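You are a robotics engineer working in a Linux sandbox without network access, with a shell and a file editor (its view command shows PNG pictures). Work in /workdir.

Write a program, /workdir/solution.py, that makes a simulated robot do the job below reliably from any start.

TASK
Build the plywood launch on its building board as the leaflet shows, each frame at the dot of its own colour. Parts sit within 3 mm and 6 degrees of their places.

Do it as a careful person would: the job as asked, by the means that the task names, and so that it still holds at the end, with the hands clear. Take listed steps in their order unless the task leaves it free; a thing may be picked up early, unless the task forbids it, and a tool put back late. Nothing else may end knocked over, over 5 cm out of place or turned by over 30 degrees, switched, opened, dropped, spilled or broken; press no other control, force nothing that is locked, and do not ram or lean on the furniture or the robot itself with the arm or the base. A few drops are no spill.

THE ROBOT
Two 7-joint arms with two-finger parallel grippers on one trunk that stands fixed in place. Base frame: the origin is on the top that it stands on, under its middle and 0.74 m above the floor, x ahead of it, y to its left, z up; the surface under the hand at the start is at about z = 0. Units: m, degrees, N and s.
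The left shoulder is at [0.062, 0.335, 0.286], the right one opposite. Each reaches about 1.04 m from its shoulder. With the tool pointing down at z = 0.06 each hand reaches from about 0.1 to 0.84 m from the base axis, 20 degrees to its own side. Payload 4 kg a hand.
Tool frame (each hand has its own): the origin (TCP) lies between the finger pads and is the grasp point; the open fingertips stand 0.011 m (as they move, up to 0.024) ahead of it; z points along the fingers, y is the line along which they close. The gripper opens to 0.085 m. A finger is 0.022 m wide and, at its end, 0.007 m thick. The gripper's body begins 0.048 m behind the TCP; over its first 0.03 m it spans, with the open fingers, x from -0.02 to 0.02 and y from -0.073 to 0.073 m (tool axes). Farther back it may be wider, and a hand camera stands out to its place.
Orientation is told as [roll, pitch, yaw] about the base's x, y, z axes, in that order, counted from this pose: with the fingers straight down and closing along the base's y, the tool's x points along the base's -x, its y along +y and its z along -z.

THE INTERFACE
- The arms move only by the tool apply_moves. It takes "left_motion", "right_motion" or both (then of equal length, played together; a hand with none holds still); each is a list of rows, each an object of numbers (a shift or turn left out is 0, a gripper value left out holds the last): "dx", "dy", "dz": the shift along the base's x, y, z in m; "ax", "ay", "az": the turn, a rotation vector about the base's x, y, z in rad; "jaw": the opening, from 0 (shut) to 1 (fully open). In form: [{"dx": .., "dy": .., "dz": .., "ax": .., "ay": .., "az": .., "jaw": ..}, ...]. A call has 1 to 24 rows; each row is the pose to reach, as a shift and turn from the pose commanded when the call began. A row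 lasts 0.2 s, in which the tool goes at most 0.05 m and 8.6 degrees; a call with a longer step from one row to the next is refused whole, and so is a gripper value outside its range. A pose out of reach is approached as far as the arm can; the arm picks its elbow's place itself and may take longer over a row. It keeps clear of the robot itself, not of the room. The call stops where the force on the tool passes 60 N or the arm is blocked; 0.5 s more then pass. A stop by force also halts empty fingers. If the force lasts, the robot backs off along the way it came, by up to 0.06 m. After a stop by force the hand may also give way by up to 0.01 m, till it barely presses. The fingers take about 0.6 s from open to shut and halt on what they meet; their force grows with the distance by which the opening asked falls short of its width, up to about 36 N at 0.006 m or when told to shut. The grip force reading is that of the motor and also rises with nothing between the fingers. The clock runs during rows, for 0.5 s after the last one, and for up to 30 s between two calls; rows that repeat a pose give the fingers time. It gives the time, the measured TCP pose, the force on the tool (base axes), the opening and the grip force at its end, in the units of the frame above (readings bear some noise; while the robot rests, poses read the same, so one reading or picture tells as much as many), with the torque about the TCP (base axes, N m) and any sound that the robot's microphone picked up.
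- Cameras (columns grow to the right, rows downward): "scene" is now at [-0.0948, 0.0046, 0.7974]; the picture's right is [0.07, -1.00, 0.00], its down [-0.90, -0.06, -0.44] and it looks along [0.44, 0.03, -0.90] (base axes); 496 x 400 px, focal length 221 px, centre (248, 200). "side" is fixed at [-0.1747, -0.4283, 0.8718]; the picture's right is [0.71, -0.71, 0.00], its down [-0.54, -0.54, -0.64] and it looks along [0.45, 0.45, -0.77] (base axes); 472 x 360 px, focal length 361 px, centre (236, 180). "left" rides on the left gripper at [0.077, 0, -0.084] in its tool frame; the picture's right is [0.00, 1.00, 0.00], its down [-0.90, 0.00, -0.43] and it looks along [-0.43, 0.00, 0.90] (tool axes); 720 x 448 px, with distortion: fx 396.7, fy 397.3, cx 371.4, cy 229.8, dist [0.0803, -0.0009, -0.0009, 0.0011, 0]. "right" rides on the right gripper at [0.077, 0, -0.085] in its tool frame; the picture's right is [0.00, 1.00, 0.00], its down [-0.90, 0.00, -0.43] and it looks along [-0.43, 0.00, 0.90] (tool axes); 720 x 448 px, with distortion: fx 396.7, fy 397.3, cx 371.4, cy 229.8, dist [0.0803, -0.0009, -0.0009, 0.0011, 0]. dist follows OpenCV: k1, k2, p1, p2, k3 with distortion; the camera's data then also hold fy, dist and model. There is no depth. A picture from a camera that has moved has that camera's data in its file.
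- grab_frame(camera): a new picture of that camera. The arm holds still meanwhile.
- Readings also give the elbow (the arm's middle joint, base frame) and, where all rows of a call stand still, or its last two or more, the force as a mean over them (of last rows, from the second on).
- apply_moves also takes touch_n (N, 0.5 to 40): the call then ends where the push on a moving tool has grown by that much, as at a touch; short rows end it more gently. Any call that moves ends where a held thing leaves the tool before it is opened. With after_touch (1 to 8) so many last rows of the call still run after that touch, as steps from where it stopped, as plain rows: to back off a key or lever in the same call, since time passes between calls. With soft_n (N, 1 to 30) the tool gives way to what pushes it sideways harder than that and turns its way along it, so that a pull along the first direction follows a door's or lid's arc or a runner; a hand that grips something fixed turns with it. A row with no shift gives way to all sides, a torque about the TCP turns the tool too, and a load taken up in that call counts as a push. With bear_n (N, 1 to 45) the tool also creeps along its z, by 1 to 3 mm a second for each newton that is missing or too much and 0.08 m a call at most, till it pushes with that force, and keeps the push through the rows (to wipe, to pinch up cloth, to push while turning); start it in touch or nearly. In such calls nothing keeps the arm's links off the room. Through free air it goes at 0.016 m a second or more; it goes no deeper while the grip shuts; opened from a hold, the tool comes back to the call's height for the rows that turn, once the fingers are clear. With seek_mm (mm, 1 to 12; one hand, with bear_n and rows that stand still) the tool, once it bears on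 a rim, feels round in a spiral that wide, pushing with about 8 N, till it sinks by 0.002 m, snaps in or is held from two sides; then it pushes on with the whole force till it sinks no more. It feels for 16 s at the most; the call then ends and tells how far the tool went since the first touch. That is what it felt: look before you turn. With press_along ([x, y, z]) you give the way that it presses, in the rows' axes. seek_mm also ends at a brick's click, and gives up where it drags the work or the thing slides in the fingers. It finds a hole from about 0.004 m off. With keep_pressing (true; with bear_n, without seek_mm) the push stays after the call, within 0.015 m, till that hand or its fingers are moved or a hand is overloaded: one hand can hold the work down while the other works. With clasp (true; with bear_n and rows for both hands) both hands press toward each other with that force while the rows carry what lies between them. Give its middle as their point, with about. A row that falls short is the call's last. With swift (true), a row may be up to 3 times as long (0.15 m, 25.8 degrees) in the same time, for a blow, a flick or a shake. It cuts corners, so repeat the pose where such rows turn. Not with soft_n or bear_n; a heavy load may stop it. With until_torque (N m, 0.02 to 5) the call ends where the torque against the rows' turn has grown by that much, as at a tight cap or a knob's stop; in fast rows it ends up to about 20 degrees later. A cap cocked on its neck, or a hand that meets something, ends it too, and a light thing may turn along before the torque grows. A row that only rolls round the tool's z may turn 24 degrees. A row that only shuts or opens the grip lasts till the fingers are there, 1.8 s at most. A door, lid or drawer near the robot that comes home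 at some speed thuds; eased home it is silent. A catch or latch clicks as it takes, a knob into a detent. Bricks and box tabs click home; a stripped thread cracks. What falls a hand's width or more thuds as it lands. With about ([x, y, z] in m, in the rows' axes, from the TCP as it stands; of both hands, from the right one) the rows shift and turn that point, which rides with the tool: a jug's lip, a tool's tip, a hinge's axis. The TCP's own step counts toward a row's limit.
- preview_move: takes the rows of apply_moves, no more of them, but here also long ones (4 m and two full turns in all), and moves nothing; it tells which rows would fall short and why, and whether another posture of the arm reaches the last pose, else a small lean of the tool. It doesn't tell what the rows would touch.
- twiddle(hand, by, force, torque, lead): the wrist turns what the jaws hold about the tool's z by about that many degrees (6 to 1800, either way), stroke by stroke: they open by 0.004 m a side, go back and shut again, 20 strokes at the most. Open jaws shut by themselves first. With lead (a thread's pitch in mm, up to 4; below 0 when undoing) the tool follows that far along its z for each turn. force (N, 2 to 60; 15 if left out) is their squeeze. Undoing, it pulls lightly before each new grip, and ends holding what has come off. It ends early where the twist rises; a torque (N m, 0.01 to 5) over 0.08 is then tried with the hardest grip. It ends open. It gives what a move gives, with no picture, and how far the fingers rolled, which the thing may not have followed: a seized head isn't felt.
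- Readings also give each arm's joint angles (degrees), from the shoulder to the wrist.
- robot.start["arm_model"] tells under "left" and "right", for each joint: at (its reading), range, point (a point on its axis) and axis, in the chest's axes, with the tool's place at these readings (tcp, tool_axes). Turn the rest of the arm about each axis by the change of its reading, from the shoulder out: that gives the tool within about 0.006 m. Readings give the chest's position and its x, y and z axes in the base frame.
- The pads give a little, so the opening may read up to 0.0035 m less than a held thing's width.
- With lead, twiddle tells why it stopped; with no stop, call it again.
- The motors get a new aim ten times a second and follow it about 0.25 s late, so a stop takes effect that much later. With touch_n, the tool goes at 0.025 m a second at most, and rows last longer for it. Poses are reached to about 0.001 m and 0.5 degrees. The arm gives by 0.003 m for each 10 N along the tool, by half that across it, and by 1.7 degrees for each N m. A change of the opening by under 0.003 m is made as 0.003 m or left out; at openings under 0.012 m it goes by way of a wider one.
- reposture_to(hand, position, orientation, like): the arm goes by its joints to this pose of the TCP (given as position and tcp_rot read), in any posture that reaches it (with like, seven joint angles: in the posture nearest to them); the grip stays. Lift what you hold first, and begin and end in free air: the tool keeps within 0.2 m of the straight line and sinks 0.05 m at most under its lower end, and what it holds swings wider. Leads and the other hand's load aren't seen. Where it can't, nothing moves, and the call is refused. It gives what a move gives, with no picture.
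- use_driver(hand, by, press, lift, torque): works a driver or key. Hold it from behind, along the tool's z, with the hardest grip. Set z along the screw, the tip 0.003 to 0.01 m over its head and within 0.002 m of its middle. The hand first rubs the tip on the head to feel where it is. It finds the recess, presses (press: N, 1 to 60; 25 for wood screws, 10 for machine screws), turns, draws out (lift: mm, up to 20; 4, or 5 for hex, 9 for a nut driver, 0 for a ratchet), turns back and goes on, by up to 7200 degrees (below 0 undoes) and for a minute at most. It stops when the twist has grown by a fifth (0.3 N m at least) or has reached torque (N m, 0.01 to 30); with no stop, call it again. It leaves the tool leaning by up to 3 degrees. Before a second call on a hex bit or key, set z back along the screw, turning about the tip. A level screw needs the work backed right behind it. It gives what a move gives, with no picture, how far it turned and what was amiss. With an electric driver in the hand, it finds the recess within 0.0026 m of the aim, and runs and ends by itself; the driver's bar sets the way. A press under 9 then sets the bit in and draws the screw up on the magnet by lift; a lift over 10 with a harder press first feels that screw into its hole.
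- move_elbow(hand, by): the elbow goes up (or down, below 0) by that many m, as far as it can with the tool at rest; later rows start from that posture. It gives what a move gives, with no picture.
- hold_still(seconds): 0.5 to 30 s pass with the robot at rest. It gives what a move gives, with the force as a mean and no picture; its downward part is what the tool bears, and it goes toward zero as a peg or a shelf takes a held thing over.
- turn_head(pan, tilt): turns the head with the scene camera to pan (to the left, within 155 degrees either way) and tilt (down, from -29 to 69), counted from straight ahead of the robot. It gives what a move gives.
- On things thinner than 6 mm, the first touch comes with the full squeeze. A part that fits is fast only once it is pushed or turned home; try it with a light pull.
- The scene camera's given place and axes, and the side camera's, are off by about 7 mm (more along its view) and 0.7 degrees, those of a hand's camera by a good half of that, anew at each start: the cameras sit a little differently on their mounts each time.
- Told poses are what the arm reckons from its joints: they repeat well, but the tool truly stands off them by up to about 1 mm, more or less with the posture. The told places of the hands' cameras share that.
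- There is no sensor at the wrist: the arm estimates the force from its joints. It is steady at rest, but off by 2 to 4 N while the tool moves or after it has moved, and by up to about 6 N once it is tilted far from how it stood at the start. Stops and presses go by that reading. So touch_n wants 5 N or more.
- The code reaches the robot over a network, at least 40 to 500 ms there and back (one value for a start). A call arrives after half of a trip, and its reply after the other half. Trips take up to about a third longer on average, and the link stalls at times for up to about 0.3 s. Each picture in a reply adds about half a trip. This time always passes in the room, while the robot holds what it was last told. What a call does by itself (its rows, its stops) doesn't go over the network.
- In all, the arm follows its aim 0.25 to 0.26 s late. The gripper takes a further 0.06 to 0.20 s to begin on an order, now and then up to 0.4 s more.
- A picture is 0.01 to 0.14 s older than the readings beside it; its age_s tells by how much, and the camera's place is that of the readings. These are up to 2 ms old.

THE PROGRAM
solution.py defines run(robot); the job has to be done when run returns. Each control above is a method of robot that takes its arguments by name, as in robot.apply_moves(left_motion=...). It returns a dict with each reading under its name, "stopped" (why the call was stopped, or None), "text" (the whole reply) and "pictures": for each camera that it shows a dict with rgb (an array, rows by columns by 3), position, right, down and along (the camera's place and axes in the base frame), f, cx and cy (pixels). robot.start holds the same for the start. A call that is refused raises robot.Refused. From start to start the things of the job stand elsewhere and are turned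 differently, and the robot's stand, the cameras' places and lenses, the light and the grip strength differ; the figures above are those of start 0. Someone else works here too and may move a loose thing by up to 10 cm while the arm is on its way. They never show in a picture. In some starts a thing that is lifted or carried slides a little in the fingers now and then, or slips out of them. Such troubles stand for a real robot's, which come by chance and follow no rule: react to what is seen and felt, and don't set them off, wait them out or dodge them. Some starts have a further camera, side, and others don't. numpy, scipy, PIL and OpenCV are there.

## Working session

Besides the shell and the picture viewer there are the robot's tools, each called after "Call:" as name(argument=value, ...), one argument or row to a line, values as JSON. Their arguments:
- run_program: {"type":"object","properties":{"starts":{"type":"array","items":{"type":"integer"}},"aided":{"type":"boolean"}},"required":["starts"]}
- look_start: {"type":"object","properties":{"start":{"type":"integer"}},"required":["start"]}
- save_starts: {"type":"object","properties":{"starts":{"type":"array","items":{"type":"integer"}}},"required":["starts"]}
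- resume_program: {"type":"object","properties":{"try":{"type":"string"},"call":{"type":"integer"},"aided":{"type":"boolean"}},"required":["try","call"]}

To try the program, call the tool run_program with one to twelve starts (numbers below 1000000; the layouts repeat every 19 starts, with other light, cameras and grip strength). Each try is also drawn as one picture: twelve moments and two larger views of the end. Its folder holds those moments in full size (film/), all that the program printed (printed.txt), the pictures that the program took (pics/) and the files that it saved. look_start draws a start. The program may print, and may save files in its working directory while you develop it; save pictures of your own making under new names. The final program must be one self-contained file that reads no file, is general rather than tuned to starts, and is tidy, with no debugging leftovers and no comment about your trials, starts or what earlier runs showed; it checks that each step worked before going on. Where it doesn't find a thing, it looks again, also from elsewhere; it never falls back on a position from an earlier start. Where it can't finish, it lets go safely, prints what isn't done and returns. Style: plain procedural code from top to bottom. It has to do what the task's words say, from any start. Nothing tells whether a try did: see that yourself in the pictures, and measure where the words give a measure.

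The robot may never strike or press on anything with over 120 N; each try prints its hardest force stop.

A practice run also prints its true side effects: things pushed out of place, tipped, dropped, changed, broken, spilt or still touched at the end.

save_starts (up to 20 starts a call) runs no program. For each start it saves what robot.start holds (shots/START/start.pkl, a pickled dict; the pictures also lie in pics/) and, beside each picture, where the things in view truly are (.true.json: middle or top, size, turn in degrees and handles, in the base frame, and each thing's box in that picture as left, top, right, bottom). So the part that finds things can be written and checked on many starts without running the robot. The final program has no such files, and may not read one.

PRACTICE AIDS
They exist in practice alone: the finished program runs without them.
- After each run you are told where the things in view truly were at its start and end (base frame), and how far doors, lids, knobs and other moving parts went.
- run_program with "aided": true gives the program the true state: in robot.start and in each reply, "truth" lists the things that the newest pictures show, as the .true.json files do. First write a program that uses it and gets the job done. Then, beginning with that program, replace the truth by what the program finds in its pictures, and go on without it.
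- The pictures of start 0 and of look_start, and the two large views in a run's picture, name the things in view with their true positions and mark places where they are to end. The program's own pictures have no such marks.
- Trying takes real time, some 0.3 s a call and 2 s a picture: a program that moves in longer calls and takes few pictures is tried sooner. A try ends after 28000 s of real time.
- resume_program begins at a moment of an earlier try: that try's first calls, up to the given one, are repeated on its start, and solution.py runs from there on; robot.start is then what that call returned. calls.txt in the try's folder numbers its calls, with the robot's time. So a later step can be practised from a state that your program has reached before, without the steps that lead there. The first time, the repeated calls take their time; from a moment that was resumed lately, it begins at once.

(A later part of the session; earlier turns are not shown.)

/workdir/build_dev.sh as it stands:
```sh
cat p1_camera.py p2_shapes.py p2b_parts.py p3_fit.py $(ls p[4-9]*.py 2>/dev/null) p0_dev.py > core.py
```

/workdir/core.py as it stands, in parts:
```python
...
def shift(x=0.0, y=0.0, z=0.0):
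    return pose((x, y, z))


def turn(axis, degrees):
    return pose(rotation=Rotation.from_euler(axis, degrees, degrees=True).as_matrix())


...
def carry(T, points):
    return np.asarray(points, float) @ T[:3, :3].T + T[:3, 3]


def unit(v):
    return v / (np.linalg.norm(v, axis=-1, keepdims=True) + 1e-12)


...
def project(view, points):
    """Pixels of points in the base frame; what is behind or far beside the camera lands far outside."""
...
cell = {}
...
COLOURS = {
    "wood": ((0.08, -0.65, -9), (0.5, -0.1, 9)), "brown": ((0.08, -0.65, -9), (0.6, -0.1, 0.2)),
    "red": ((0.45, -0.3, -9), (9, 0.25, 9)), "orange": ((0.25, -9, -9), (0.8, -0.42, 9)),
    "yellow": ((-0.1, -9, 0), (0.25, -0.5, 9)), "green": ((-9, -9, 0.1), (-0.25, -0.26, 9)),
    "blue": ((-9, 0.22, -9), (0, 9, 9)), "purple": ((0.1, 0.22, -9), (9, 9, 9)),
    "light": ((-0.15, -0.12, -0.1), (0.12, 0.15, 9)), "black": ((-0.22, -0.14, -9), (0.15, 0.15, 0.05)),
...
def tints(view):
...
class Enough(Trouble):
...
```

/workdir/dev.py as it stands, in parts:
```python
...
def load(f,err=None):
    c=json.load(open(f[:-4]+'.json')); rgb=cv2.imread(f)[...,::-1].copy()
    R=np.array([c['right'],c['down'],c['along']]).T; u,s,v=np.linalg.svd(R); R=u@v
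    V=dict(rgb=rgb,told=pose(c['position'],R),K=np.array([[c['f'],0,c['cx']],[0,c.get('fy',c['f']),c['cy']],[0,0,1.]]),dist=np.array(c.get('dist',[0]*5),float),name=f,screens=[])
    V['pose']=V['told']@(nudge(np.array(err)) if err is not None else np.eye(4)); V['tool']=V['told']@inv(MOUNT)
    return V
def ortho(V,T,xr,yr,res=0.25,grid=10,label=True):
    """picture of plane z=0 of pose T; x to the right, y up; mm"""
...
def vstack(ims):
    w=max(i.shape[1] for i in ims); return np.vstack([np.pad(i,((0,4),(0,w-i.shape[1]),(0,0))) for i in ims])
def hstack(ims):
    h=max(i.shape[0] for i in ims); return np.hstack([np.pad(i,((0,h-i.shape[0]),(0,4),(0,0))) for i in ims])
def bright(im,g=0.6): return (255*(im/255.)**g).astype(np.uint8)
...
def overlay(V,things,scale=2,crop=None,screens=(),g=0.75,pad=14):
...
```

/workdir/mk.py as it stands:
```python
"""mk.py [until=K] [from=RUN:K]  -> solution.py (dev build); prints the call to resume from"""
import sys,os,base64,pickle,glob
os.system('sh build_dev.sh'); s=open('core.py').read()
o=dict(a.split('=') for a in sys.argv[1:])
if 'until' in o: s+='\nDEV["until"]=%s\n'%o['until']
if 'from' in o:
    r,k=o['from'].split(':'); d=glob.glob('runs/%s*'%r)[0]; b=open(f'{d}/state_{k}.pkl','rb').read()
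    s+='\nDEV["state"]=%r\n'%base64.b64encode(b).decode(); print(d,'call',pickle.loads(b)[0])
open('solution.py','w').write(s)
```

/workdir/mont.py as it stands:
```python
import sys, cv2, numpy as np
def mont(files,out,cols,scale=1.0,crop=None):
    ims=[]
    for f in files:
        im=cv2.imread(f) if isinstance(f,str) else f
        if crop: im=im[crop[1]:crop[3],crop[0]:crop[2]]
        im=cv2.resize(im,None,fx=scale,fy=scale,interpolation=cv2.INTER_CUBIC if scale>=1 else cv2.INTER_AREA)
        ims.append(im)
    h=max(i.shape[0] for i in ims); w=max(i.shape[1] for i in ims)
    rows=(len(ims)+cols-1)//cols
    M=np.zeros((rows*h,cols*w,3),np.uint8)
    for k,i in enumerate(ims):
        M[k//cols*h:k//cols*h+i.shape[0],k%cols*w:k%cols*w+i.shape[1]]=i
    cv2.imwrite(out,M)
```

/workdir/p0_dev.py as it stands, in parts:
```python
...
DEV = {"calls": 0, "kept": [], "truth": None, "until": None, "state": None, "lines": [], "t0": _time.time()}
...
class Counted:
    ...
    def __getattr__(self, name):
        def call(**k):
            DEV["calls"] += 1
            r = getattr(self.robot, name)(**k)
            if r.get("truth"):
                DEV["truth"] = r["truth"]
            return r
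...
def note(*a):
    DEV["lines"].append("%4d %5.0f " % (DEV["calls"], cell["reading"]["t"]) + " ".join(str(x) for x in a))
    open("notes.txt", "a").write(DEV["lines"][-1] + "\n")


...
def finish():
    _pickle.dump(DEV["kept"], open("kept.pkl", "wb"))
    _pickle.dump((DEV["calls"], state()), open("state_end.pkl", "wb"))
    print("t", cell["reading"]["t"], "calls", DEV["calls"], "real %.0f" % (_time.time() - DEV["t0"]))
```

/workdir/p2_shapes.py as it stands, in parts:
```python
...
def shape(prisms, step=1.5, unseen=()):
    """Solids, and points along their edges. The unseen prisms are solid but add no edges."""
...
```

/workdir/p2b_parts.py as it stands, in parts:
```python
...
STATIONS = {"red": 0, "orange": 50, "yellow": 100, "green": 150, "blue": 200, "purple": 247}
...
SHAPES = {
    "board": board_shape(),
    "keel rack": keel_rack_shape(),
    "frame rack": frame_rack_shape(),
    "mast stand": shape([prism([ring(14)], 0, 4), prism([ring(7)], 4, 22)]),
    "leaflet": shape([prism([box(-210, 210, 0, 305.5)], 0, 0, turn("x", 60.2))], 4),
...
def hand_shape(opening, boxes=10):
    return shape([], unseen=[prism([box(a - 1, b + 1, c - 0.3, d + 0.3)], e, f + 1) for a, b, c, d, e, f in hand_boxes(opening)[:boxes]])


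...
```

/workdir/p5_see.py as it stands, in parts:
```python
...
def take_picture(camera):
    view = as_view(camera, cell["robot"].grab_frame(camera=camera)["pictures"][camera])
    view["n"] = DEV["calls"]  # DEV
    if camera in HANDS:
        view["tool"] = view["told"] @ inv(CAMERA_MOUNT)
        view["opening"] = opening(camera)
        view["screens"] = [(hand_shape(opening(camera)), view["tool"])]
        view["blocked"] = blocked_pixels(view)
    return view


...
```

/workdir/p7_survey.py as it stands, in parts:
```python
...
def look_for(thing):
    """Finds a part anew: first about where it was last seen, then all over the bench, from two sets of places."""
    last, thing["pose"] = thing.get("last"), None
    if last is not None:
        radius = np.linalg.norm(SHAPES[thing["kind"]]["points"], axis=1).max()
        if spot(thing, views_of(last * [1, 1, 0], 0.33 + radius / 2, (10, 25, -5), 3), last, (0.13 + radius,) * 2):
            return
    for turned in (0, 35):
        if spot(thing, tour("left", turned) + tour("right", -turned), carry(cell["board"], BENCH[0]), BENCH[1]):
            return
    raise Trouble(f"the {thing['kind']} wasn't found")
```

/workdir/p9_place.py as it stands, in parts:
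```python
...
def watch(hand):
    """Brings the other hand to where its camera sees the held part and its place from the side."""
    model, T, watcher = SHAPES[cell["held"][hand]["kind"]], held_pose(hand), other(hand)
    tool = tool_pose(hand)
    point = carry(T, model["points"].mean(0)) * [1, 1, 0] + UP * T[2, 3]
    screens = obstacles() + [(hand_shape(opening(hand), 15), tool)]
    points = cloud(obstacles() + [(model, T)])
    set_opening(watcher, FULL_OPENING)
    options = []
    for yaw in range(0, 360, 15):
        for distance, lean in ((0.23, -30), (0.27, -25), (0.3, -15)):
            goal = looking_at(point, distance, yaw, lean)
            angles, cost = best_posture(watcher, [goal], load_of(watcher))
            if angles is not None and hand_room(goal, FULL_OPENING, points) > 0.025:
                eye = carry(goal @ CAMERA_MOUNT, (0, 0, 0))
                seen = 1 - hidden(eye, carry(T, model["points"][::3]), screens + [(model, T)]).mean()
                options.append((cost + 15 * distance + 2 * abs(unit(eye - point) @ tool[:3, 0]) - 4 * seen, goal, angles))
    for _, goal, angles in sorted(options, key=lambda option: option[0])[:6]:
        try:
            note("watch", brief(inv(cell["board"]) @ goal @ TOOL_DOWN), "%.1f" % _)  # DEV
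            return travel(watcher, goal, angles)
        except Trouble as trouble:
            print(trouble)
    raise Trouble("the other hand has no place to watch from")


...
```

Call:
run_program(
  starts=[0],
  aided=true,
)

```text
start 0: the program ran to its end; ended at 192 s after 94 calls; force stops 0; side effects: none; picture: runs/009_start0/film.png
truly, at the start (base frame, m): plywood keel middle [0.445, 0.067, 0.035], turned -90.0 degrees; red dot frame middle [0.235, 0.405, 0.039], turned -90.0 degrees; orange dot frame middle [0.365, 0.3, 0.035], turned -90.0 degrees; yellow dot frame middle [0.365, 0.353, 0.039], turned -90.0 degrees; green dot frame middle [0.235, 0.3, 0.039], turned -90.0 degrees; blue dot frame middle [0.365, 0.405, 0.035], turned -90.0 degrees; purple dot frame middle [0.235, 0.353, 0.039], turned -90.0 degrees; ballast saddle middle [0.458, 0.326, 0.011], turned 12.0 degrees; ballast saddle middle [0.454, 0.45, 0.011], turned 139.0 degrees; deck stringer middle [0.477, 0.142, 0.008], turned -93.0 degrees; deck stringer middle [0.4, 0.07, 0.015], turned -90.0 degrees; aft deck middle [0.286, -0.241, 0.016], turned -97.0 degrees; fore deck middle [0.546, -0.222, 0.009], turned -135.0 degrees; wheelhouse middle [0.167, -0.155, 0.022], turned -9.0 degrees; wheelhouse roof middle [0.053, -0.226, 0.012], turned -177.0 degrees; ship funnel middle [0.089, 0.246, 0.021], turned 64.0 degrees
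truly, at the end (base frame, m): plywood keel middle [0.24, 0.068, 0.043], turned -90.0 degrees; red dot frame middle [0.24, 0.206, 0.047], turned -90.0 degrees; orange dot frame middle [0.365, 0.3, 0.035], turned -90.0 degrees; yellow dot frame middle [0.365, 0.353, 0.039], turned -90.0 degrees; green dot frame middle [0.235, 0.3, 0.039], turned -90.0 degrees; blue dot frame middle [0.365, 0.405, 0.035], turned -90.0 degrees; purple dot frame middle [0.235, 0.353, 0.039], turned -90.0 degrees; ballast saddle middle [0.458, 0.326, 0.011], turned 12.0 degrees; ballast saddle middle [0.454, 0.45, 0.011], turned 139.0 degrees; deck stringer middle [0.477, 0.142, 0.008], turned -93.0 degrees; deck stringer middle [0.4, 0.07, 0.015], turned -90.0 degrees; aft deck middle [0.286, -0.241, 0.016], turned -97.0 degrees; fore deck middle [0.546, -0.222, 0.009], turned -135.0 degrees; wheelhouse middle [0.167, -0.155, 0.022], turned -9.0 degrees; wheelhouse roof middle [0.053, -0.226, 0.012], turned -177.0 degrees; ship funnel middle [0.089, 0.246, 0.021], turned 64.0 degrees
enough
t 192.0 calls 94 real 132
```

```bash
cd /workdir && cut -c1-170 runs/009_start0/notes.txt | grep -v spot; ls runs/009_start0/pics | tail -4
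```

```text
  26    72 === part 0 keel call 26 real 59
  26    72 grip keel left cost 0.5 [-13.0 0.0 46.0 | 0.0 0.0 180.0] (0.004, 0.02)
  29   108 close keel 0.88 [-0.2 0.1 0.1 | -0.0 0.0 0.0] true-est [-0.6 -1.1 0.0 | 0.0]
  31   109 close keel 0.88 [-0.1 -0.1 -0.0 | -0.0 -0.0 -0.0] true-est [-0.5 -1.2 0.1 | 0.0]
  33   113 down None [0.3 0.0 -0.0 | -0.2 -0.2 -0.0] [0.5, -0.4, 0.9]
  34   114 shut 0.0041 32.1 [0.4, -0.5, 0.8]
  40   122 watch [135.7 102.9 165.8 | 0.0 -25.0 -89.9] 2.3
  44   128   view left [-0.2  0.4 -0.4  2.3 -0.2  1. ] 0.95 442
  44   128   view right [-0.4 -0.4 -0.2 -0.8  2.4  0.9] 0.83 700
  44   128   held [ 0.3 -0.6 -0.1 -2.7  1.1 -0.2] 0.87 886 true-est [-0.2 -0.9 -0.7 | -0.1]
  48   131   view left [-0.1  0.3 -0.5  2.1  0.3  0.9] 0.95 444
  48   131   view right [-0.4 -0.4 -0.3 -0.7  1.9  1. ] 0.82 700
  48   131   held [-0.  -0.2 -0.4 -0.8  0.8  0.3] 0.85 886 true-est [-0.7 -0.5 -0.7 | -0.1]
  48   131  miss [ 0.4  0.3 17.7  3.5 -0.2  2.5]
  51   133   view left [-0.2  0.4 -0.5  2.2  1.2  0.8] 0.91 446
  51   133   view right [-0.4 -0.4 -0.3 -0.6  2.   0.9] 0.82 700
  51   133   held [ 0.   0.1  0.2  0.1 -0.8 -1.7] 0.85 886 true-est [-0.4 -0.4 -0.7 | -0.1]
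  51   133  miss [ 0.5  0.  17.6 -5.1 -1.2  2.6]
  54   135   view left [-0.1  0.3 -0.3  2.   1.   0.4] 0.94 441
  54   135   view right [-0.4 -0.4 -0.3 -0.8  2.1  0.8] 0.82 700
  54   135   held [ 1.1  0.2 -0.3 -1.6  2.3  0.1] 0.83 846 true-est [-1.0 -0.8 -1.0 | 0.1]
  54   135  miss [ 0.2 -0.4 17.  -1.5 -1.7 -1.1]
  55   139  in stopped in row 10 (left hand): the force on the tool changed by as much as was asked; the commanded pose now lies on the row's line, as far along as the to
  57   139   view left [-0.2  0.6 -0.5  2.5  0.5  1.2] 0.9 456
  57   139   view right [-0.3 -0.4 -0.4 -0.6  0.1  0.7] 0.81 700
  57   139   held [-1.3 -0.4  0.5  9.1 -2.3  0.6] 0.8 886 true-est [-0.6 -0.9 -0.1 | 0.1]
  57   139  gap 0.1
  62   144   view left [-0.   0.4 -0.5  1.3  2.4  0.7] 0.91 700
  62   144   view right [-0.3 -0.4 -0.3 -0.7  0.1  0.7] 0.83 700
  62   144  done keel [0.0 0.2 0.1 | 0.4 0.0 -0.1] 0.82 true-est [-0.6 -0.9 -0.1 | 0.2]
  62   144 === part 1 red frame call 62 real 97
  62   144 grip red frame left cost 1.2 [-0.0 -4.1 72.0 | 0.0 -15.0 90.0] (0.004, 0.02)
  67   156 close red frame 0.8 [-0.2 -0.2 0.0 | -0.0 0.3 -1.0] true-est [-0.4 -0.8 -0.1 | 0.5]
  69   157 close red frame 0.78 [0.0 0.1 0.1 | 0.0 -0.2 0.3] true-est [-0.2 -0.9 -0.2 | 0.2]
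  71   160 down None [-0.2 -0.2 0.6 | 0.0 0.3 0.1] [-0.9, 0.2, 2.7]
  72   162 shut 0.0041 32.3 [-1.0, -0.9, 2.4]
  78   170 watch [99.5 26.3 187.9 | -0.0 -25.0 -164.9] 3.4
  82   178   view left [-0.7  0.2 -0.6 -1.8 -0.4  0.8] 0.83 700
  82   178   view right [-1.1 -0.4 -0.  -0.6 -2.3  0.9] 0.88 700
  82   178   held [ 0.3 -1.  -0.5  0.3 -3.6  3.8] 0.78 422 true-est [-0.1 -1.0 0.2 | 0.0]
  86   181   view left [-0.5  0.2 -0.3 -2.2  0.2  1.6] 0.85 700
  86   181   view right [-1.1 -0.4 -0.  -0.9 -2.1  0.9] 0.89 700
  86   181   held [-0.4  0.2 -0.1  5.9 -2.3  0.8] 0.79 424 true-est [-0.5 -1.2 0.2 | 0.1]
  86   181  miss [ 0.2  0.  39.7 -2.8 -4.8 -1.6]
  87   187  in stopped in row 22 (left hand): the force on the tool changed by as much as was asked; the commanded pose now lies on the row's line, as far along as the to
  89   187   view left [-0.9  0.4 -0.6 -2.6 -0.4  2.1] 0.77 700
  89   187   view right [-1.  -0.4 -0.  -1.4 -1.8  1.5] 0.87 700
  89   187   held [  0.6   0.2  -0.4  -1.8  -4.2 -10.6] 0.77 340 true-est [-0.4 -0.4 -0.3 | -0.4]
  89   187  gap 0.2
  94   192   view left [-0.7  0.2 -0.7 -2.9 -0.   1.7] 0.8 700
  94   192   view right [-1.  -0.4 -0.  -1.4 -1.8  1.5] 0.86 700
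  94   192  done red frame [-0.7 0.0 0.1 | 0.1 -0.3 -179.9] 0.81 true-est [-0.6 -0.6 -0.1 | -0.1]
  94   192 === part 2 orange frame call 94 real 132
113_left.json
113_left.png
114_right.json
114_right.png
```

```bash
cd /workdir && python3 - <<'EOF'
s=open('p0_dev.py').read()
s=s.replace('''            if r.get("truth"):''','''            DEV["pics"] = DEV.get("pics", 0) + (name == "grab_frame")
            if r.get("truth"):''')
s=s.replace('''_pickle.dump(DEV["kept"], open("kept.pkl", "wb"))''','''_pickle.dump((DEV.get("pics", 0), DEV["kept"]), open("kept.pkl", "wb"))''')
s=s.replace('''    DEV["lines"].append("%4d %5.0f " % (DEV["calls"], cell["reading"]["t"]) + " ".join(str(x) for x in a))''','''    DEV["lines"].append("%4d %4.0f " % (DEV["calls"], cell["reading"]["t"]) + " ".join(x[:18] if str(x).startswith("stopped in") else str(x) for x in a))''')
open('p0_dev.py','w').write(s)
s=open('p5_see.py').read()
s=s.replace('view["n"] = DEV["calls"]','view["n"] = DEV.get("pics", 0)')
open('p5_see.py','w').write(s)
s=open('p9_place.py').read()
s=s.replace('''                except Trouble as trouble:
                    print(trouble)
            if not''','''                except Trouble as trouble:
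                    print(trouble)
                    note("TROUBLE", trouble)  # DEV
            if not''')
open('p9_place.py','w').write(s)
s=open('dev.py').read()
s+='''
def rundir(r): return glob.glob('runs/%03d*'%r if isinstance(r,int) else 'runs/%s*'%r)[0]
def kept(r):
    d=rundir(r); n,K=pickle.load(open(d+'/kept.pkl','rb')); fs=sorted(glob.glob(d+'/pics/*.png'),key=lambda f:int(os.path.basename(f).split('_')[0]))[-n:]
    for k in K:
        V=k['view']; k['file']=fs[k['n']-1]; V['screens']=[(hand_shape(w,10 if h==V['camera'] else 15),T) for h,(w,T) in k['hands'].items()]
    return K
def kview(k):
    V=k['view']
    if 'rgb' not in V: V['rgb']=cv2.imread(k['file'])[...,::-1].copy()
    return V
def kshow(k,scale=2,pad=25,plain=False,last=1,size=None):
    V=kview(k); th=[(SHAPES[a],T) for a,T in k['things']]
    px=np.concatenate([project(V,carry(T,m['points'])) for m,T in th[-last:]]); h,w=V['rgb'].shape[:2]
    crop=(max(px[:,0].min()-pad,0),max(px[:,1].min()-pad,0),min(px[:,0].max()+pad,w),min(px[:,1].max()+pad,h))
    if size: scale=size/max(crop[2]-crop[0],crop[3]-crop[1])
    im=overlay(V,[] if plain else th,scale,crop).copy(); cv2.putText(im,'%d %s'%(k['call'],k['name']),(2,12),0,.42,(0,255,255),1); return im
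def grid(ims,cols,f='view/a.png'): cv2.imwrite(f,vstack([hstack(ims[i:i+cols]) for i in range(0,len(ims),cols)]))
'''
open('dev.py','w').write(s)
EOF
python3 mk.py from=009:2
```

```text
runs/009_start0 call 94
```

Call:
resume_program(
  try="009_start0",
  call=94,
  aided=true,
)

```text
start 0: the program ran to its end; ended at 451 s after 113 calls; force stops 0; side effects: none; picture: runs/010_start0/film.png
truly, at the start (base frame, m): plywood keel middle [0.445, 0.067, 0.035], turned -90.0 degrees; red dot frame middle [0.235, 0.405, 0.039], turned -90.0 degrees; orange dot frame middle [0.365, 0.3, 0.035], turned -90.0 degrees; yellow dot frame middle [0.365, 0.353, 0.039], turned -90.0 degrees; green dot frame middle [0.235, 0.3, 0.039], turned -90.0 degrees; blue dot frame middle [0.365, 0.405, 0.035], turned -90.0 degrees; purple dot frame middle [0.235, 0.353, 0.039], turned -90.0 degrees; ballast saddle middle [0.458, 0.326, 0.011], turned 12.0 degrees; ballast saddle middle [0.454, 0.45, 0.011], turned 139.0 degrees; deck stringer middle [0.477, 0.142, 0.008], turned -93.0 degrees; deck stringer middle [0.4, 0.07, 0.015], turned -90.0 degrees; aft deck middle [0.286, -0.241, 0.016], turned -97.0 degrees; fore deck middle [0.546, -0.222, 0.009], turned -135.0 degrees; wheelhouse middle [0.167, -0.155, 0.022], turned -9.0 degrees; wheelhouse roof middle [0.053, -0.226, 0.012], turned -177.0 degrees; ship funnel middle [0.089, 0.246, 0.021], turned 64.0 degrees
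truly, at the end (base frame, m): plywood keel middle [0.24, 0.068, 0.043], turned -90.0 degrees; red dot frame middle [0.24, 0.206, 0.047], turned -90.0 degrees; orange dot frame middle [0.329, 0.235, 0.009], turned 180.0 degrees; yellow dot frame middle [0.365, 0.353, 0.039], turned -90.0 degrees; green dot frame middle [0.235, 0.3, 0.039], turned -90.0 degrees; blue dot frame middle [0.365, 0.405, 0.035], turned -90.0 degrees; purple dot frame middle [0.235, 0.353, 0.039], turned -90.0 degrees; ballast saddle middle [0.458, 0.326, 0.011], turned 12.0 degrees; ballast saddle middle [0.454, 0.45, 0.011], turned 139.0 degrees; deck stringer middle [0.477, 0.142, 0.008], turned -93.0 degrees; deck stringer middle [0.4, 0.07, 0.015], turned -90.0 degrees; aft deck middle [0.286, -0.241, 0.016], turned -97.0 degrees; fore deck middle [0.546, -0.222, 0.009], turned -135.0 degrees; wheelhouse middle [0.167, -0.155, 0.022], turned -9.0 degrees; wheelhouse roof middle [0.053, -0.226, 0.012], turned -177.0 degrees; ship funnel middle [0.089, 0.246, 0.021], turned 64.0 degrees
the left arm was stopped on its way (stopped (left hand): the held thing left the tool; the commanded pose is now the measured one)
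the orange frame wasn't found
the orange frame wasn't found
the orange frame isn't fitted
t 451.0 calls 207 real 161
```

```bash
cd /workdir && cut -c1-170 runs/010_start0/notes.txt; head -12 runs/010_start0/calls.txt; sed -n 95,106p runs/010_start0/calls.txt; ls runs/010_start0/pics | grep png | head -20
```

```text
  94  192 === part 2 orange frame call 94 real 58
  94  192 grip orange frame left cost 0.6 [0.0 0.0 70.0 | 0.0 0.0 90.0] (0.004, 0.02)
  99  202 close orange frame 0.79 [0.6 -0.1 0.0 | -0.0 -0.1 0.3] true-est [-0.6 -0.9 -0.1 | -0.1]
 101  204 close orange frame 0.9 [0.3 0.1 0.1 | 0.0 -0.1 -0.1] true-est [-0.5 -1.2 -0.2 | 0.0]
 103  207 down None [-0.2 0.1 -0.3 | 0.3 -0.2 -0.3] [0.2, 1.1, -0.4]
 104  208 shut 0.0041 32.2 [0.8, 0.2, -0.4]
 108  215 TROUBLE the left arm was stopped on its way (stopped (left hand): the held thing left the tool; the commanded pose is now the measured one)
 132  269 spot orange frame 0.0 None
 157  329 spot orange frame 0.11 [26.2 237.9 4.4 | 0.0 0.2 -92.6]
 157  329 TROUBLE the orange frame wasn't found
 182  391 spot orange frame 0.0 None
 207  451 spot orange frame 0.11 [10.7 238.6 3.9 | -0.0 0.2 -92.9]
 207  451 TROUBLE the orange frame wasn't found
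1 7.8 s reposture_to
2 8.8 s apply_moves
3 18.2 s reposture_to
4 18.3 s grab_frame
5 22.9 s reposture_to
6 22.9 s grab_frame
7 28.2 s reposture_to
8 28.3 s grab_frame
9 37.9 s reposture_to
10 38.0 s grab_frame
11 40.1 s reposture_to
12 40.2 s grab_frame
95 196.1 s reposture_to
96 199.5 s reposture_to
97 200.5 s apply_moves
98 202.2 s reposture_to
99 202.2 s grab_frame
100 203.6 s apply_moves
101 203.6 s grab_frame
102 205.0 s apply_moves
103 206.6 s apply_moves
104 207.9 s apply_moves
105 209.1 s apply_moves
106 210.0 s apply_moves
115_right.png
121_left.png
123_left.png
134_left.png
137_left.png
139_left.png
142_left.png
144_left.png
149_right.png
152_right.png
154_right.png
156_right.png
158_right.png
163_left.png
165_left.png
168_left.png
170_left.png
172_left.png
178_right.png
180_right.png
```

```bash
cd /workdir && sed -n 106,112p runs/010_start0/calls.txt; python3 -c "
from dev import *
grid([cv2.imread('runs/010_start0/pics/%s.png'%f) for f in ('137_left','139_left')],2)"
```

```text
106 210.0 s apply_moves
107 211.3 s apply_moves
108 214.6 s reposture_to
109 216.1 s apply_moves
110 219.0 s reposture_to
111 219.1 s grab_frame
112 223.7 s reposture_to
```

View /workdir/view/a.png

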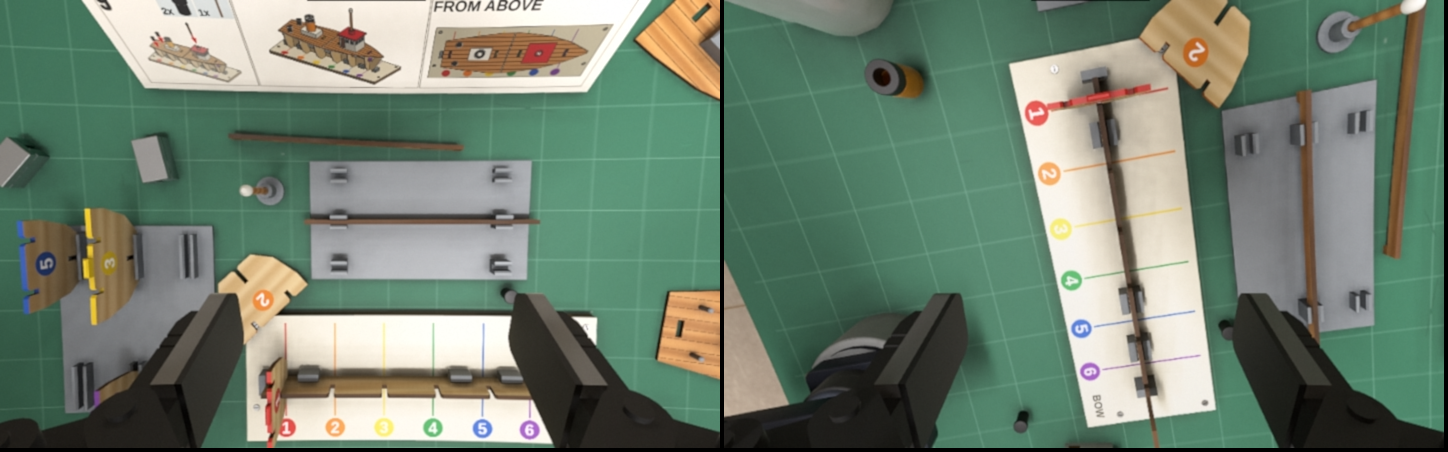

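```bash
cd /workdir && sed -i 's/for attempt in range(3):\n                try/XX/' p9_place.py && python3 - <<'EOF'
s=open('p7_survey.py').read()
s=s.replace('''    last, thing["pose"] = thing.get("last"), None
''','''    last, thing["pose"] = thing.get("last"), None
    if thing.get("lost"):  # DEV
        raise Enough("lost")  # DEV
    thing["lost"] = True  # DEV
''')
open('p7_survey.py','w').write(s)
EOF
python3 mk.py
```

```text
(no output)
```

Call:
run_program(
  starts=[1,2,3],
  aided=true,
)

```text
start 1: the program ran to its end; ended at 527 s after 205 calls; force stops 0; side effects: none; picture: runs/011_start1/film.png
truly, at the start (base frame, m): plywood keel middle [0.495, 0.117, 0.035], turned -90.0 degrees; red dot frame middle [0.285, 0.455, 0.039], turned -90.0 degrees; orange dot frame middle [0.415, 0.35, 0.035], turned -90.0 degrees; yellow dot frame middle [0.415, 0.403, 0.039], turned -90.0 degrees; green dot frame middle [0.285, 0.35, 0.039], turned -90.0 degrees; blue dot frame middle [0.415, 0.455, 0.035], turned -90.0 degrees; purple dot frame middle [0.285, 0.403, 0.039], turned -90.0 degrees; ballast saddle middle [0.182, 0.248, 0.011], turned 81.0 degrees; ballast saddle middle [0.537, 0.155, 0.011], turned 6.0 degrees; deck stringer middle [0.272, 0.015, 0.015], turned 167.0 degrees; deck stringer middle [0.258, 0.168, 0.015], turned -167.0 degrees; aft deck middle [0.428, -0.137, 0.016], turned -112.0 degrees; fore deck middle [0.633, -0.14, 0.009], turned 22.0 degrees; wheelhouse middle [0.245, -0.107, 0.022], turned 59.0 degrees; wheelhouse roof middle [0.154, -0.205, 0.012], turned -140.0 degrees; ship funnel middle [0.492, 0.406, 0.021], turned 90.0 degrees
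truly, at the end (base frame, m): plywood keel middle [0.29, 0.117, 0.043], turned -90.0 degrees; red dot frame middle [0.29, 0.255, 0.047], turned -90.0 degrees; orange dot frame middle [0.415, 0.35, 0.035], turned -90.0 degrees; yellow dot frame middle [0.415, 0.403, 0.039], turned -90.0 degrees; green dot frame middle [0.285, 0.35, 0.039], turned -90.0 degrees; blue dot frame middle [0.415, 0.455, 0.035], turned -90.0 degrees; purple dot frame middle [0.285, 0.403, 0.039], turned -90.0 degrees; ballast saddle middle [0.182, 0.248, 0.011], turned 81.0 degrees; ballast saddle middle [0.537, 0.155, 0.011], turned 6.0 degrees; deck stringer middle [0.17, -0.018, 0.008], turned 90.0 degrees; deck stringer middle [0.14, 0.014, 0.008], turned 90.0 degrees; aft deck middle [0.428, -0.137, 0.016], turned -112.0 degrees; fore deck middle [0.633, -0.14, 0.009], turned 22.0 degrees; wheelhouse middle [0.245, -0.107, 0.022], turned 59.0 degrees; wheelhouse roof middle [0.154, -0.205, 0.012], turned -140.0 degrees; ship funnel middle [0.492, 0.406, 0.021], turned 90.0 degrees
the right arm has no clear way
the orange frame isn't where it was
the orange frame wasn't found
lost
the orange frame isn't fitted
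t 526.5 calls 205 real 263

start 2: the program ran to its end; ended at 664 s after 362 calls; force stops 0; side effects: la ballast0 is still touched; picture: runs/011_start2/film.png
truly, at the start (base frame, m): plywood keel middle [0.495, 0.017, 0.035], turned -90.0 degrees; red dot frame middle [0.285, 0.355, 0.039], turned -90.0 degrees; orange dot frame middle [0.415, 0.25, 0.035], turned -90.0 degrees; yellow dot frame middle [0.415, 0.303, 0.039], turned -90.0 degrees; green dot frame middle [0.285, 0.25, 0.039], turned -90.0 degrees; blue dot frame middle [0.415, 0.355, 0.035], turned -90.0 degrees; purple dot frame middle [0.285, 0.303, 0.039], turned -90.0 degrees; ballast saddle middle [0.104, 0.17, 0.011], turned 98.0 degrees; ballast saddle middle [0.507, 0.218, 0.011], turned -151.0 degrees; deck stringer middle [0.261, 0.067, 0.015], turned 23.0 degrees; deck stringer middle [0.594, -0.167, 0.008], turned -7.0 degrees; aft deck middle [0.395, -0.256, 0.016], turned -85.0 degrees; fore deck middle [0.653, -0.284, 0.009], turned 7.0 degrees; wheelhouse middle [0.17, -0.04, 0.022], turned -164.0 degrees; wheelhouse roof middle [0.163, -0.261, 0.012], turned 62.0 degrees; ship funnel middle [0.374, 0.438, 0.021], turned -44.0 degrees
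truly, at the end (base frame, m): plywood keel middle [0.29, 0.017, 0.043], turned -90.0 degrees; red dot frame middle [0.29, 0.155, 0.047], turned -90.0 degrees; orange dot frame middle [0.29, 0.105, 0.043], turned -90.0 degrees; yellow dot frame middle [0.29, 0.055, 0.047], turned -90.0 degrees; green dot frame middle [0.29, 0.005, 0.047], turned -90.0 degrees; blue dot frame middle [0.29, -0.045, 0.043], turned -90.0 degrees; purple dot frame middle [0.29, -0.092, 0.047], turned 89.0 degrees; ballast saddle middle [0.29, 0.079, 0.194], turned -90.0 degrees; ballast saddle middle [0.507, 0.218, 0.011], turned -151.0 degrees; deck stringer middle [0.172, 0.157, 0.008], turned 90.0 degrees; deck stringer middle [0.594, -0.167, 0.008], turned -7.0 degrees; aft deck middle [0.395, -0.256, 0.016], turned -85.0 degrees; fore deck middle [0.653, -0.284, 0.009], turned 7.0 degrees; wheelhouse middle [0.17, -0.04, 0.022], turned -164.0 degrees; wheelhouse roof middle [0.163, -0.261, 0.012], turned 62.0 degrees; ship funnel middle [0.374, 0.438, 0.021], turned -44.0 degrees
the right arm has no clear way
the left arm has no clear way
the left arm has no clear way
the right hand didn't get there (out of reach)
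the right hand didn't get there (out of reach)
lost
the saddle isn't fitted
t 664.0 calls 362 real 451

start 3: the program ran to its end; ended at 761 s after 428 calls; force stops 0; side effects: none; picture: runs/011_start3/film.png
truly, at the start (base frame, m): plywood keel middle [0.495, -0.083, 0.035], turned -90.0 degrees; red dot frame middle [0.285, 0.255, 0.039], turned -90.0 degrees; orange dot frame middle [0.415, 0.15, 0.035], turned -90.0 degrees; yellow dot frame middle [0.415, 0.203, 0.039], turned -90.0 degrees; green dot frame middle [0.285, 0.15, 0.039], turned -90.0 degrees; blue dot frame middle [0.415, 0.255, 0.035], turned -90.0 degrees; purple dot frame middle [0.285, 0.203, 0.039], turned -90.0 degrees; ballast saddle middle [0.157, 0.234, 0.011], turned 47.0 degrees; ballast saddle middle [0.468, 0.31, 0.011], turned 95.0 degrees; deck stringer middle [0.322, -0.183, 0.015], turned 2.0 degrees; deck stringer middle [0.288, -0.074, 0.015], turned -135.0 degrees; aft deck middle [0.399, -0.338, 0.016], turned -84.0 degrees; fore deck middle [0.589, -0.356, 0.009], turned 21.0 degrees; wheelhouse middle [0.097, -0.186, 0.022], turned -25.0 degrees; wheelhouse roof middle [0.209, -0.371, 0.012], turned 3.0 degrees; ship funnel middle [0.392, -0.234, 0.021], turned -94.0 degrees
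truly, at the end (base frame, m): plywood keel middle [0.29, -0.083, 0.043], turned -90.0 degrees; red dot frame middle [0.29, 0.055, 0.047], turned -90.0 degrees; orange dot frame middle [0.29, 0.005, 0.043], turned 90.0 degrees; yellow dot frame middle [0.29, -0.045, 0.047], turned 90.0 degrees; green dot frame middle [0.29, -0.095, 0.047], turned 90.0 degrees; blue dot frame middle [0.29, -0.145, 0.043], turned 90.0 degrees; purple dot frame middle [0.29, -0.193, 0.047], turned 90.0 degrees; ballast saddle middle [0.157, 0.234, 0.011], turned 47.0 degrees; ballast saddle middle [0.29, -0.02, 0.045], turned 90.0 degrees; deck stringer middle [0.139, 0.055, 0.008], turned 90.0 degrees; deck stringer middle [0.171, -0.002, 0.008], turned -90.0 degrees; aft deck middle [0.399, -0.338, 0.016], turned -84.0 degrees; fore deck middle [0.589, -0.356, 0.009], turned 21.0 degrees; wheelhouse middle [0.097, -0.186, 0.022], turned -25.0 degrees; wheelhouse roof middle [0.209, -0.371, 0.012], turned 3.0 degrees; ship funnel middle [0.392, -0.234, 0.021], turned -94.0 degrees
reposture_to was refused: it found no way there; nothing moved
the right arm has no clear way
the right arm has no clear way
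the left hand didn't get there (out of reach)
the saddle wasn't found
lost
the saddle isn't fitted
t 760.5 calls 428 real 502
```

```bash
cd /workdir; for d in runs/011*; do echo $d; grep -E "TROUBLE|done|aside|gap" $d/notes.txt | cut -c1-150; done
```

```text
runs/011_start1
  36  130 aside stringer [270.0 -120.0 0.0 | 0.0 0.0 180.0] 1.0573728118496646
  57  174 aside stringer [240.0 -150.0 0.0 | 0.0 0.0 0.0] 2.769091772044507
  98  256  gap 0.1
 103  263  done keel [0.2 0.3 0.2 | 0.3 0.0 0.1] 0.83 true-est [0.3 0.5 -0.2 | -0.1]
 136  327  gap 0.2
 141  334  done red frame [0.2 0.4 0.1 | -0.2 -0.2 -179.6] 0.8 true-est [0.1 0.4 -0.2 | -0.3]
 146  353 TROUBLE the orange frame isn't where it was
 205  526 TROUBLE the orange frame wasn't found
 205  526 TROUBLE lost
runs/011_start2
  36  123 aside stringer [0.0 -120.0 0.0 | 0.0 0.0 180.0] 1.6295840887958255
  69  184  gap 0.1
  74  190  done keel [-0.4 0.2 0.2 | 0.1 -0.0 -0.0] 0.79 true-est [-0.6 0.7 -0.2 | 0.2]
 106  240  gap 0.3
 111  246  done red frame [-0.9 0.2 0.1 | 0.2 -0.4 179.7] 0.77 true-est [-0.8 0.1 -0.1 | 0.5]
 137  291  gap -0.3
 142  297  done orange frame [0.3 0.4 -0.2 | -0.2 0.5 179.7] 0.77 true-est [-1.0 0.4 0.2 | 0.4]
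 173  349  gap -0.3
 178  355  done yellow frame [-0.9 0.2 -0.4 | -0.0 -0.2 179.8] 0.8 true-est [-0.7 -0.9 0.3 | 0.3]
 209  410  gap -0.5
 214  416  done green frame [0.2 -0.2 -0.6 | 0.1 0.6 -179.8] 0.76 true-est [-0.2 0.3 0.6 | -0.1]
 246  473  gap -0.1
 251  479  done blue frame [-0.1 -0.2 -0.3 | 0.1 0.5 -179.7] 0.84 true-est [-0.0 -0.1 0.3 | -0.2]
 282  536  gap -1.0
 287  542  done purple frame [-0.3 -0.1 0.1 | -0.7 0.2 -0.8] 0.79 true-est [0.0 -0.3 -0.2 | -0.0]
 315  602  gap 2.0
 331  622  gap 2.0
 347  641  gap 1.8
 360  658  gap 1.8
 361  662 TROUBLE the right hand didn't get there (out of reach)
 362  664 TROUBLE the right hand didn't get there (out of reach)
 362  664 TROUBLE lost
runs/011_start3
  36  114 aside stringer [60.0 -120.0 0.0 | 0.0 0.0 180.0] 0.5675012097111938
  55  139 aside stringer [0.0 -150.0 0.0 | 0.0 0.0 180.0] 2.753925182770227
  92  188  gap 0.0
  97  192  done keel [-0.4 0.3 0.1 | 0.3 0.1 0.0] 0.82 true-est [-0.4 0.7 -0.1 | 0.1]
 127  248  gap -0.4
 132  254  done red frame [0.5 -0.1 -0.3 | -0.1 0.3 179.9] 0.75 true-est [-1.2 0.6 0.3 | 0.2]
 157  306  gap -0.7
 162  311  done orange frame [1.0 0.7 -0.3 | 0.3 -0.3 -0.3] 0.78 true-est [-0.9 0.1 0.3 | 0.4]
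 193  366  gap -0.7
 198  371  done yellow frame [0.2 0.4 -0.5 | 0.3 -0.1 -0.3] 0.72 true-est [-0.6 0.3 0.5 | 0.4]
 223  422  gap -0.3
 228  428  done green frame [0.0 0.3 -0.2 | 0.3 -0.1 -0.1] 0.75 true-est [-0.4 0.1 0.1 | 0.2]
 259  479  gap -0.5
 264  485  done blue frame [0.4 0.6 -0.1 | 0.6 -0.4 -0.6] 0.81 true-est [-0.6 0.5 0.1 | 0.7]
 292  537  gap 0.2
 297  543  done purple frame [0.5 0.1 -0.0 | -0.5 -0.4 0.0] 0.67 true-est [-0.1 -0.4 0.0 | 0.1]
 330  594  gap 2.3
 346  611  gap 1.7
 362  628  gap 1.9
 378  644  gap 2.2
 379  647 aside saddle [-330.0 120.0 -0.0 | 0.0 0.0 180.0] 1.1235782430118728
 380  650 TROUBLE the left hand didn't get there (out of reach)
 428  760 TROUBLE the saddle wasn't found
 428  760 TROUBLE lost
```

```bash
cd /workdir && grep -B3 -A3 "isn't where" runs/011_start1/notes.txt | cut -c1-150; python3 -c "
from dev import *
K=kept('011_start1'); ims=[kshow(k,size=440) for k in K[-1:]]+[kshow(k,size=440,plain=True) for k in K[-1:]]
K=kept('011_start3')
for nm in ('held yellow frame','held purple frame','held saddle'):
    ks=[k for k in K if k['name']==nm]
    ims+=[kshow(k,size=440,pad=15) for k in ks[:2]]
grid(ims,4)"
```

```text
 141  334 === part 2 orange frame call 141 real 197
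 141  334 grip orange frame right cost 1.0 [0.0 0.0 70.0 | 0.0 0.0 90.0] (0.004, 0.02)
 146  353 close orange frame 0.29 [-4.7 -5.7 -0.0 | 0.0 -0.0 -0.1] true-est [-245.1 507.5 -0.0 | -40.7]
 146  353 TROUBLE the orange frame isn't where it was
 155  382 spot orange frame 0.0 None
 180  456 spot orange frame 0.06 [325.6 -88.8 4.2 | -0.0 -0.1 90.3]
 205  526 spot orange frame 0.06 [252.1 -91.3 4.1 | 0.0 0.1 90.1]
```

View /workdir/view/a.png

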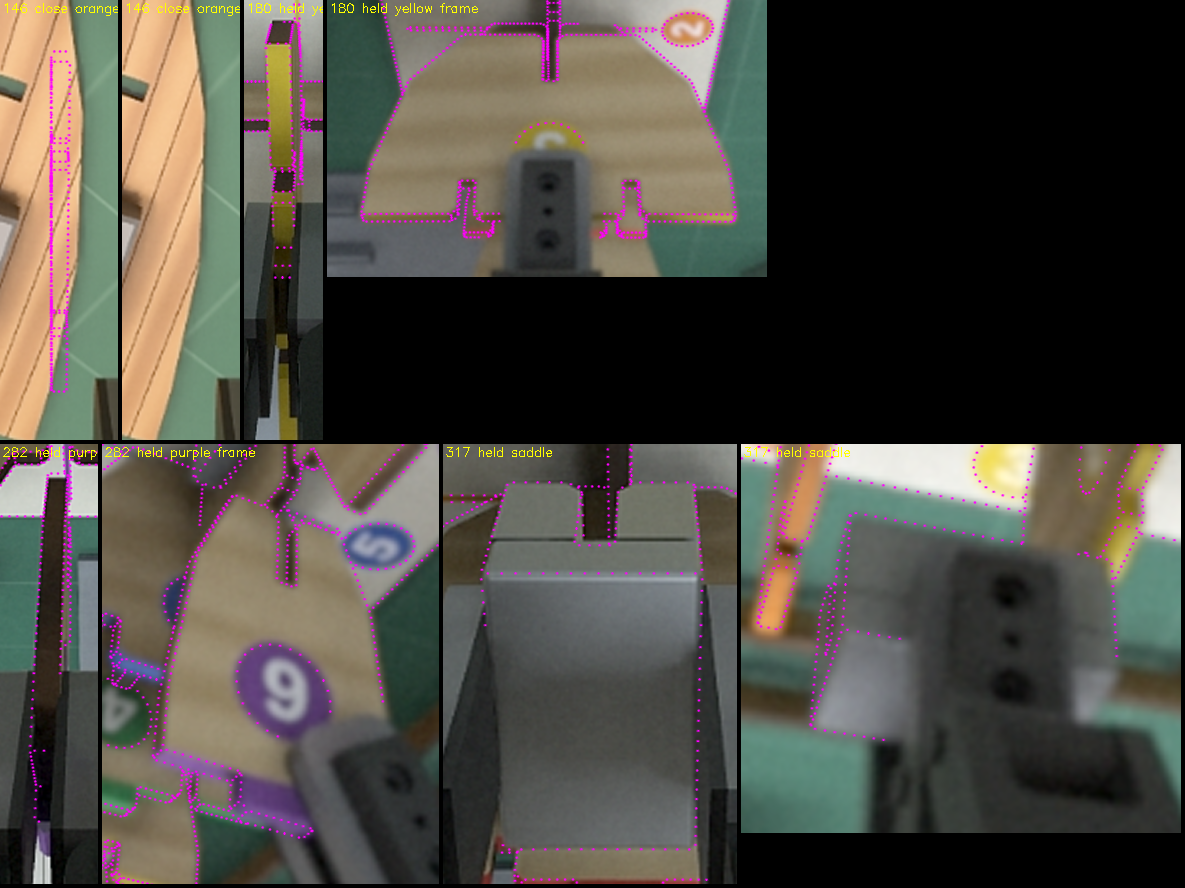

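```bash
cd /workdir && grep spot runs/011_start1/notes.txt | head -14| cut -c1-150; python3 -c "
from dev import *
fs=sorted(glob.glob('runs/011_start1/pics/*left.png'))[1:6]
ims=[]
for f in fs[3:5]:
    V=load(f); V['camera']='left'; V['blocked']=np.zeros(V['rgb'].shape[:2],np.uint8); cell['mat']={}
    t=tints(V); m=cv2.inRange(t,*COLOURS['orange']); ims+=[V['rgb'][...,::-1],np.dstack([m]*3)]
grid(ims,2)"
```

```text
  26   81 spot keel 0.45 [138.1 205.1 2.9 | 0.2 0.0 0.1]
  26   81 spot stringer 0.59 [240.0 -17.8 6.8 | 0.2 -0.2 -102.8]
  26   81 spot stringer 0.58 [86.9 -32.2 6.3 | 0.0 0.2 103.2]
  26   81 spot red frame 0.4 [-200.2 -5.6 3.9 | -0.0 -0.1 -179.9]
  26   81 spot orange frame 0.0 None
  26   81 spot orange frame 0.23 [412.3 363.3 4.0 | -0.0 -0.1 -139.2]
  26   81 spot yellow frame 0.41 [-148.1 124.2 3.7 | 0.0 0.0 -179.9]
  26   81 spot green frame 0.27 [-95.2 -5.4 3.8 | 0.2 0.0 179.8]
  26   81 spot blue frame 0.51 [-200.1 124.2 3.8 | 0.0 -0.0 179.9]
  26   81 spot purple frame 0.52 [-148.3 -5.1 4.1 | -0.1 -0.0 -179.8]
  26   81 spot aft deck 0.62 [391.9 138.0 -0.3 | 0.1 -0.2 -22.2]
  26   81 spot fore deck 0.63 [395.3 342.8 -1.0 | -0.2 -0.1 111.6]
  26   81 spot roof 0.77 [459.9 -136.9 0.2 | -0.1 0.0 130.2]
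  26   81 spot wheelhouse 0.7 [361.5 -45.2 -0.4 | 0.1 0.1 148.9]
```

View /workdir/view/a.png

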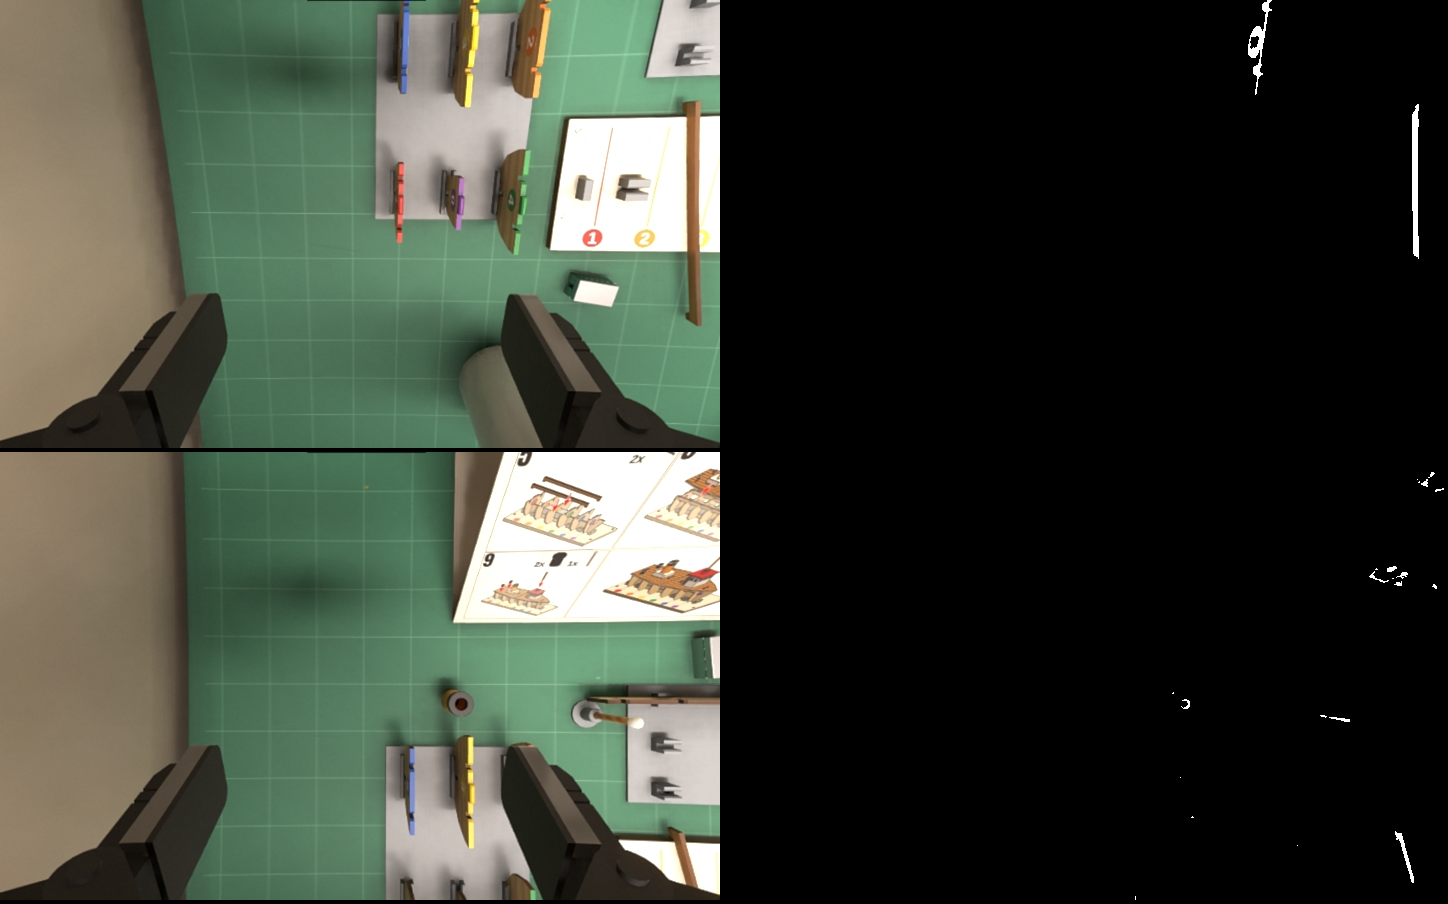

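```bash
cd /workdir && python3 -c "
from dev import *
K=kept('011_start2')+kept('011_start3'); ims=[]
for c in STATIONS:
    ks=[k for k in K if k['name']=='held %s frame'%c]
    def face(k): T=k['things'][-1][1]; d=k['view']['pose'][:3,3]-T[:3,3]; return abs(unit(d)@T[:3,0])+T[2,3]
    k=max(ks,key=face); V=kview(k); T=k['things'][-1][1]; s=np.sign((V['pose'][:3,3]-T[:3,3])@T[:3,0])
    ims.append(bright(ortho(V,T@shift(.002*s)@turn('z',90)@turn('x',90),(-55,55),(-8,72),.2,10),.8))
grid(ims,3)"
```

```text
(no output)
```

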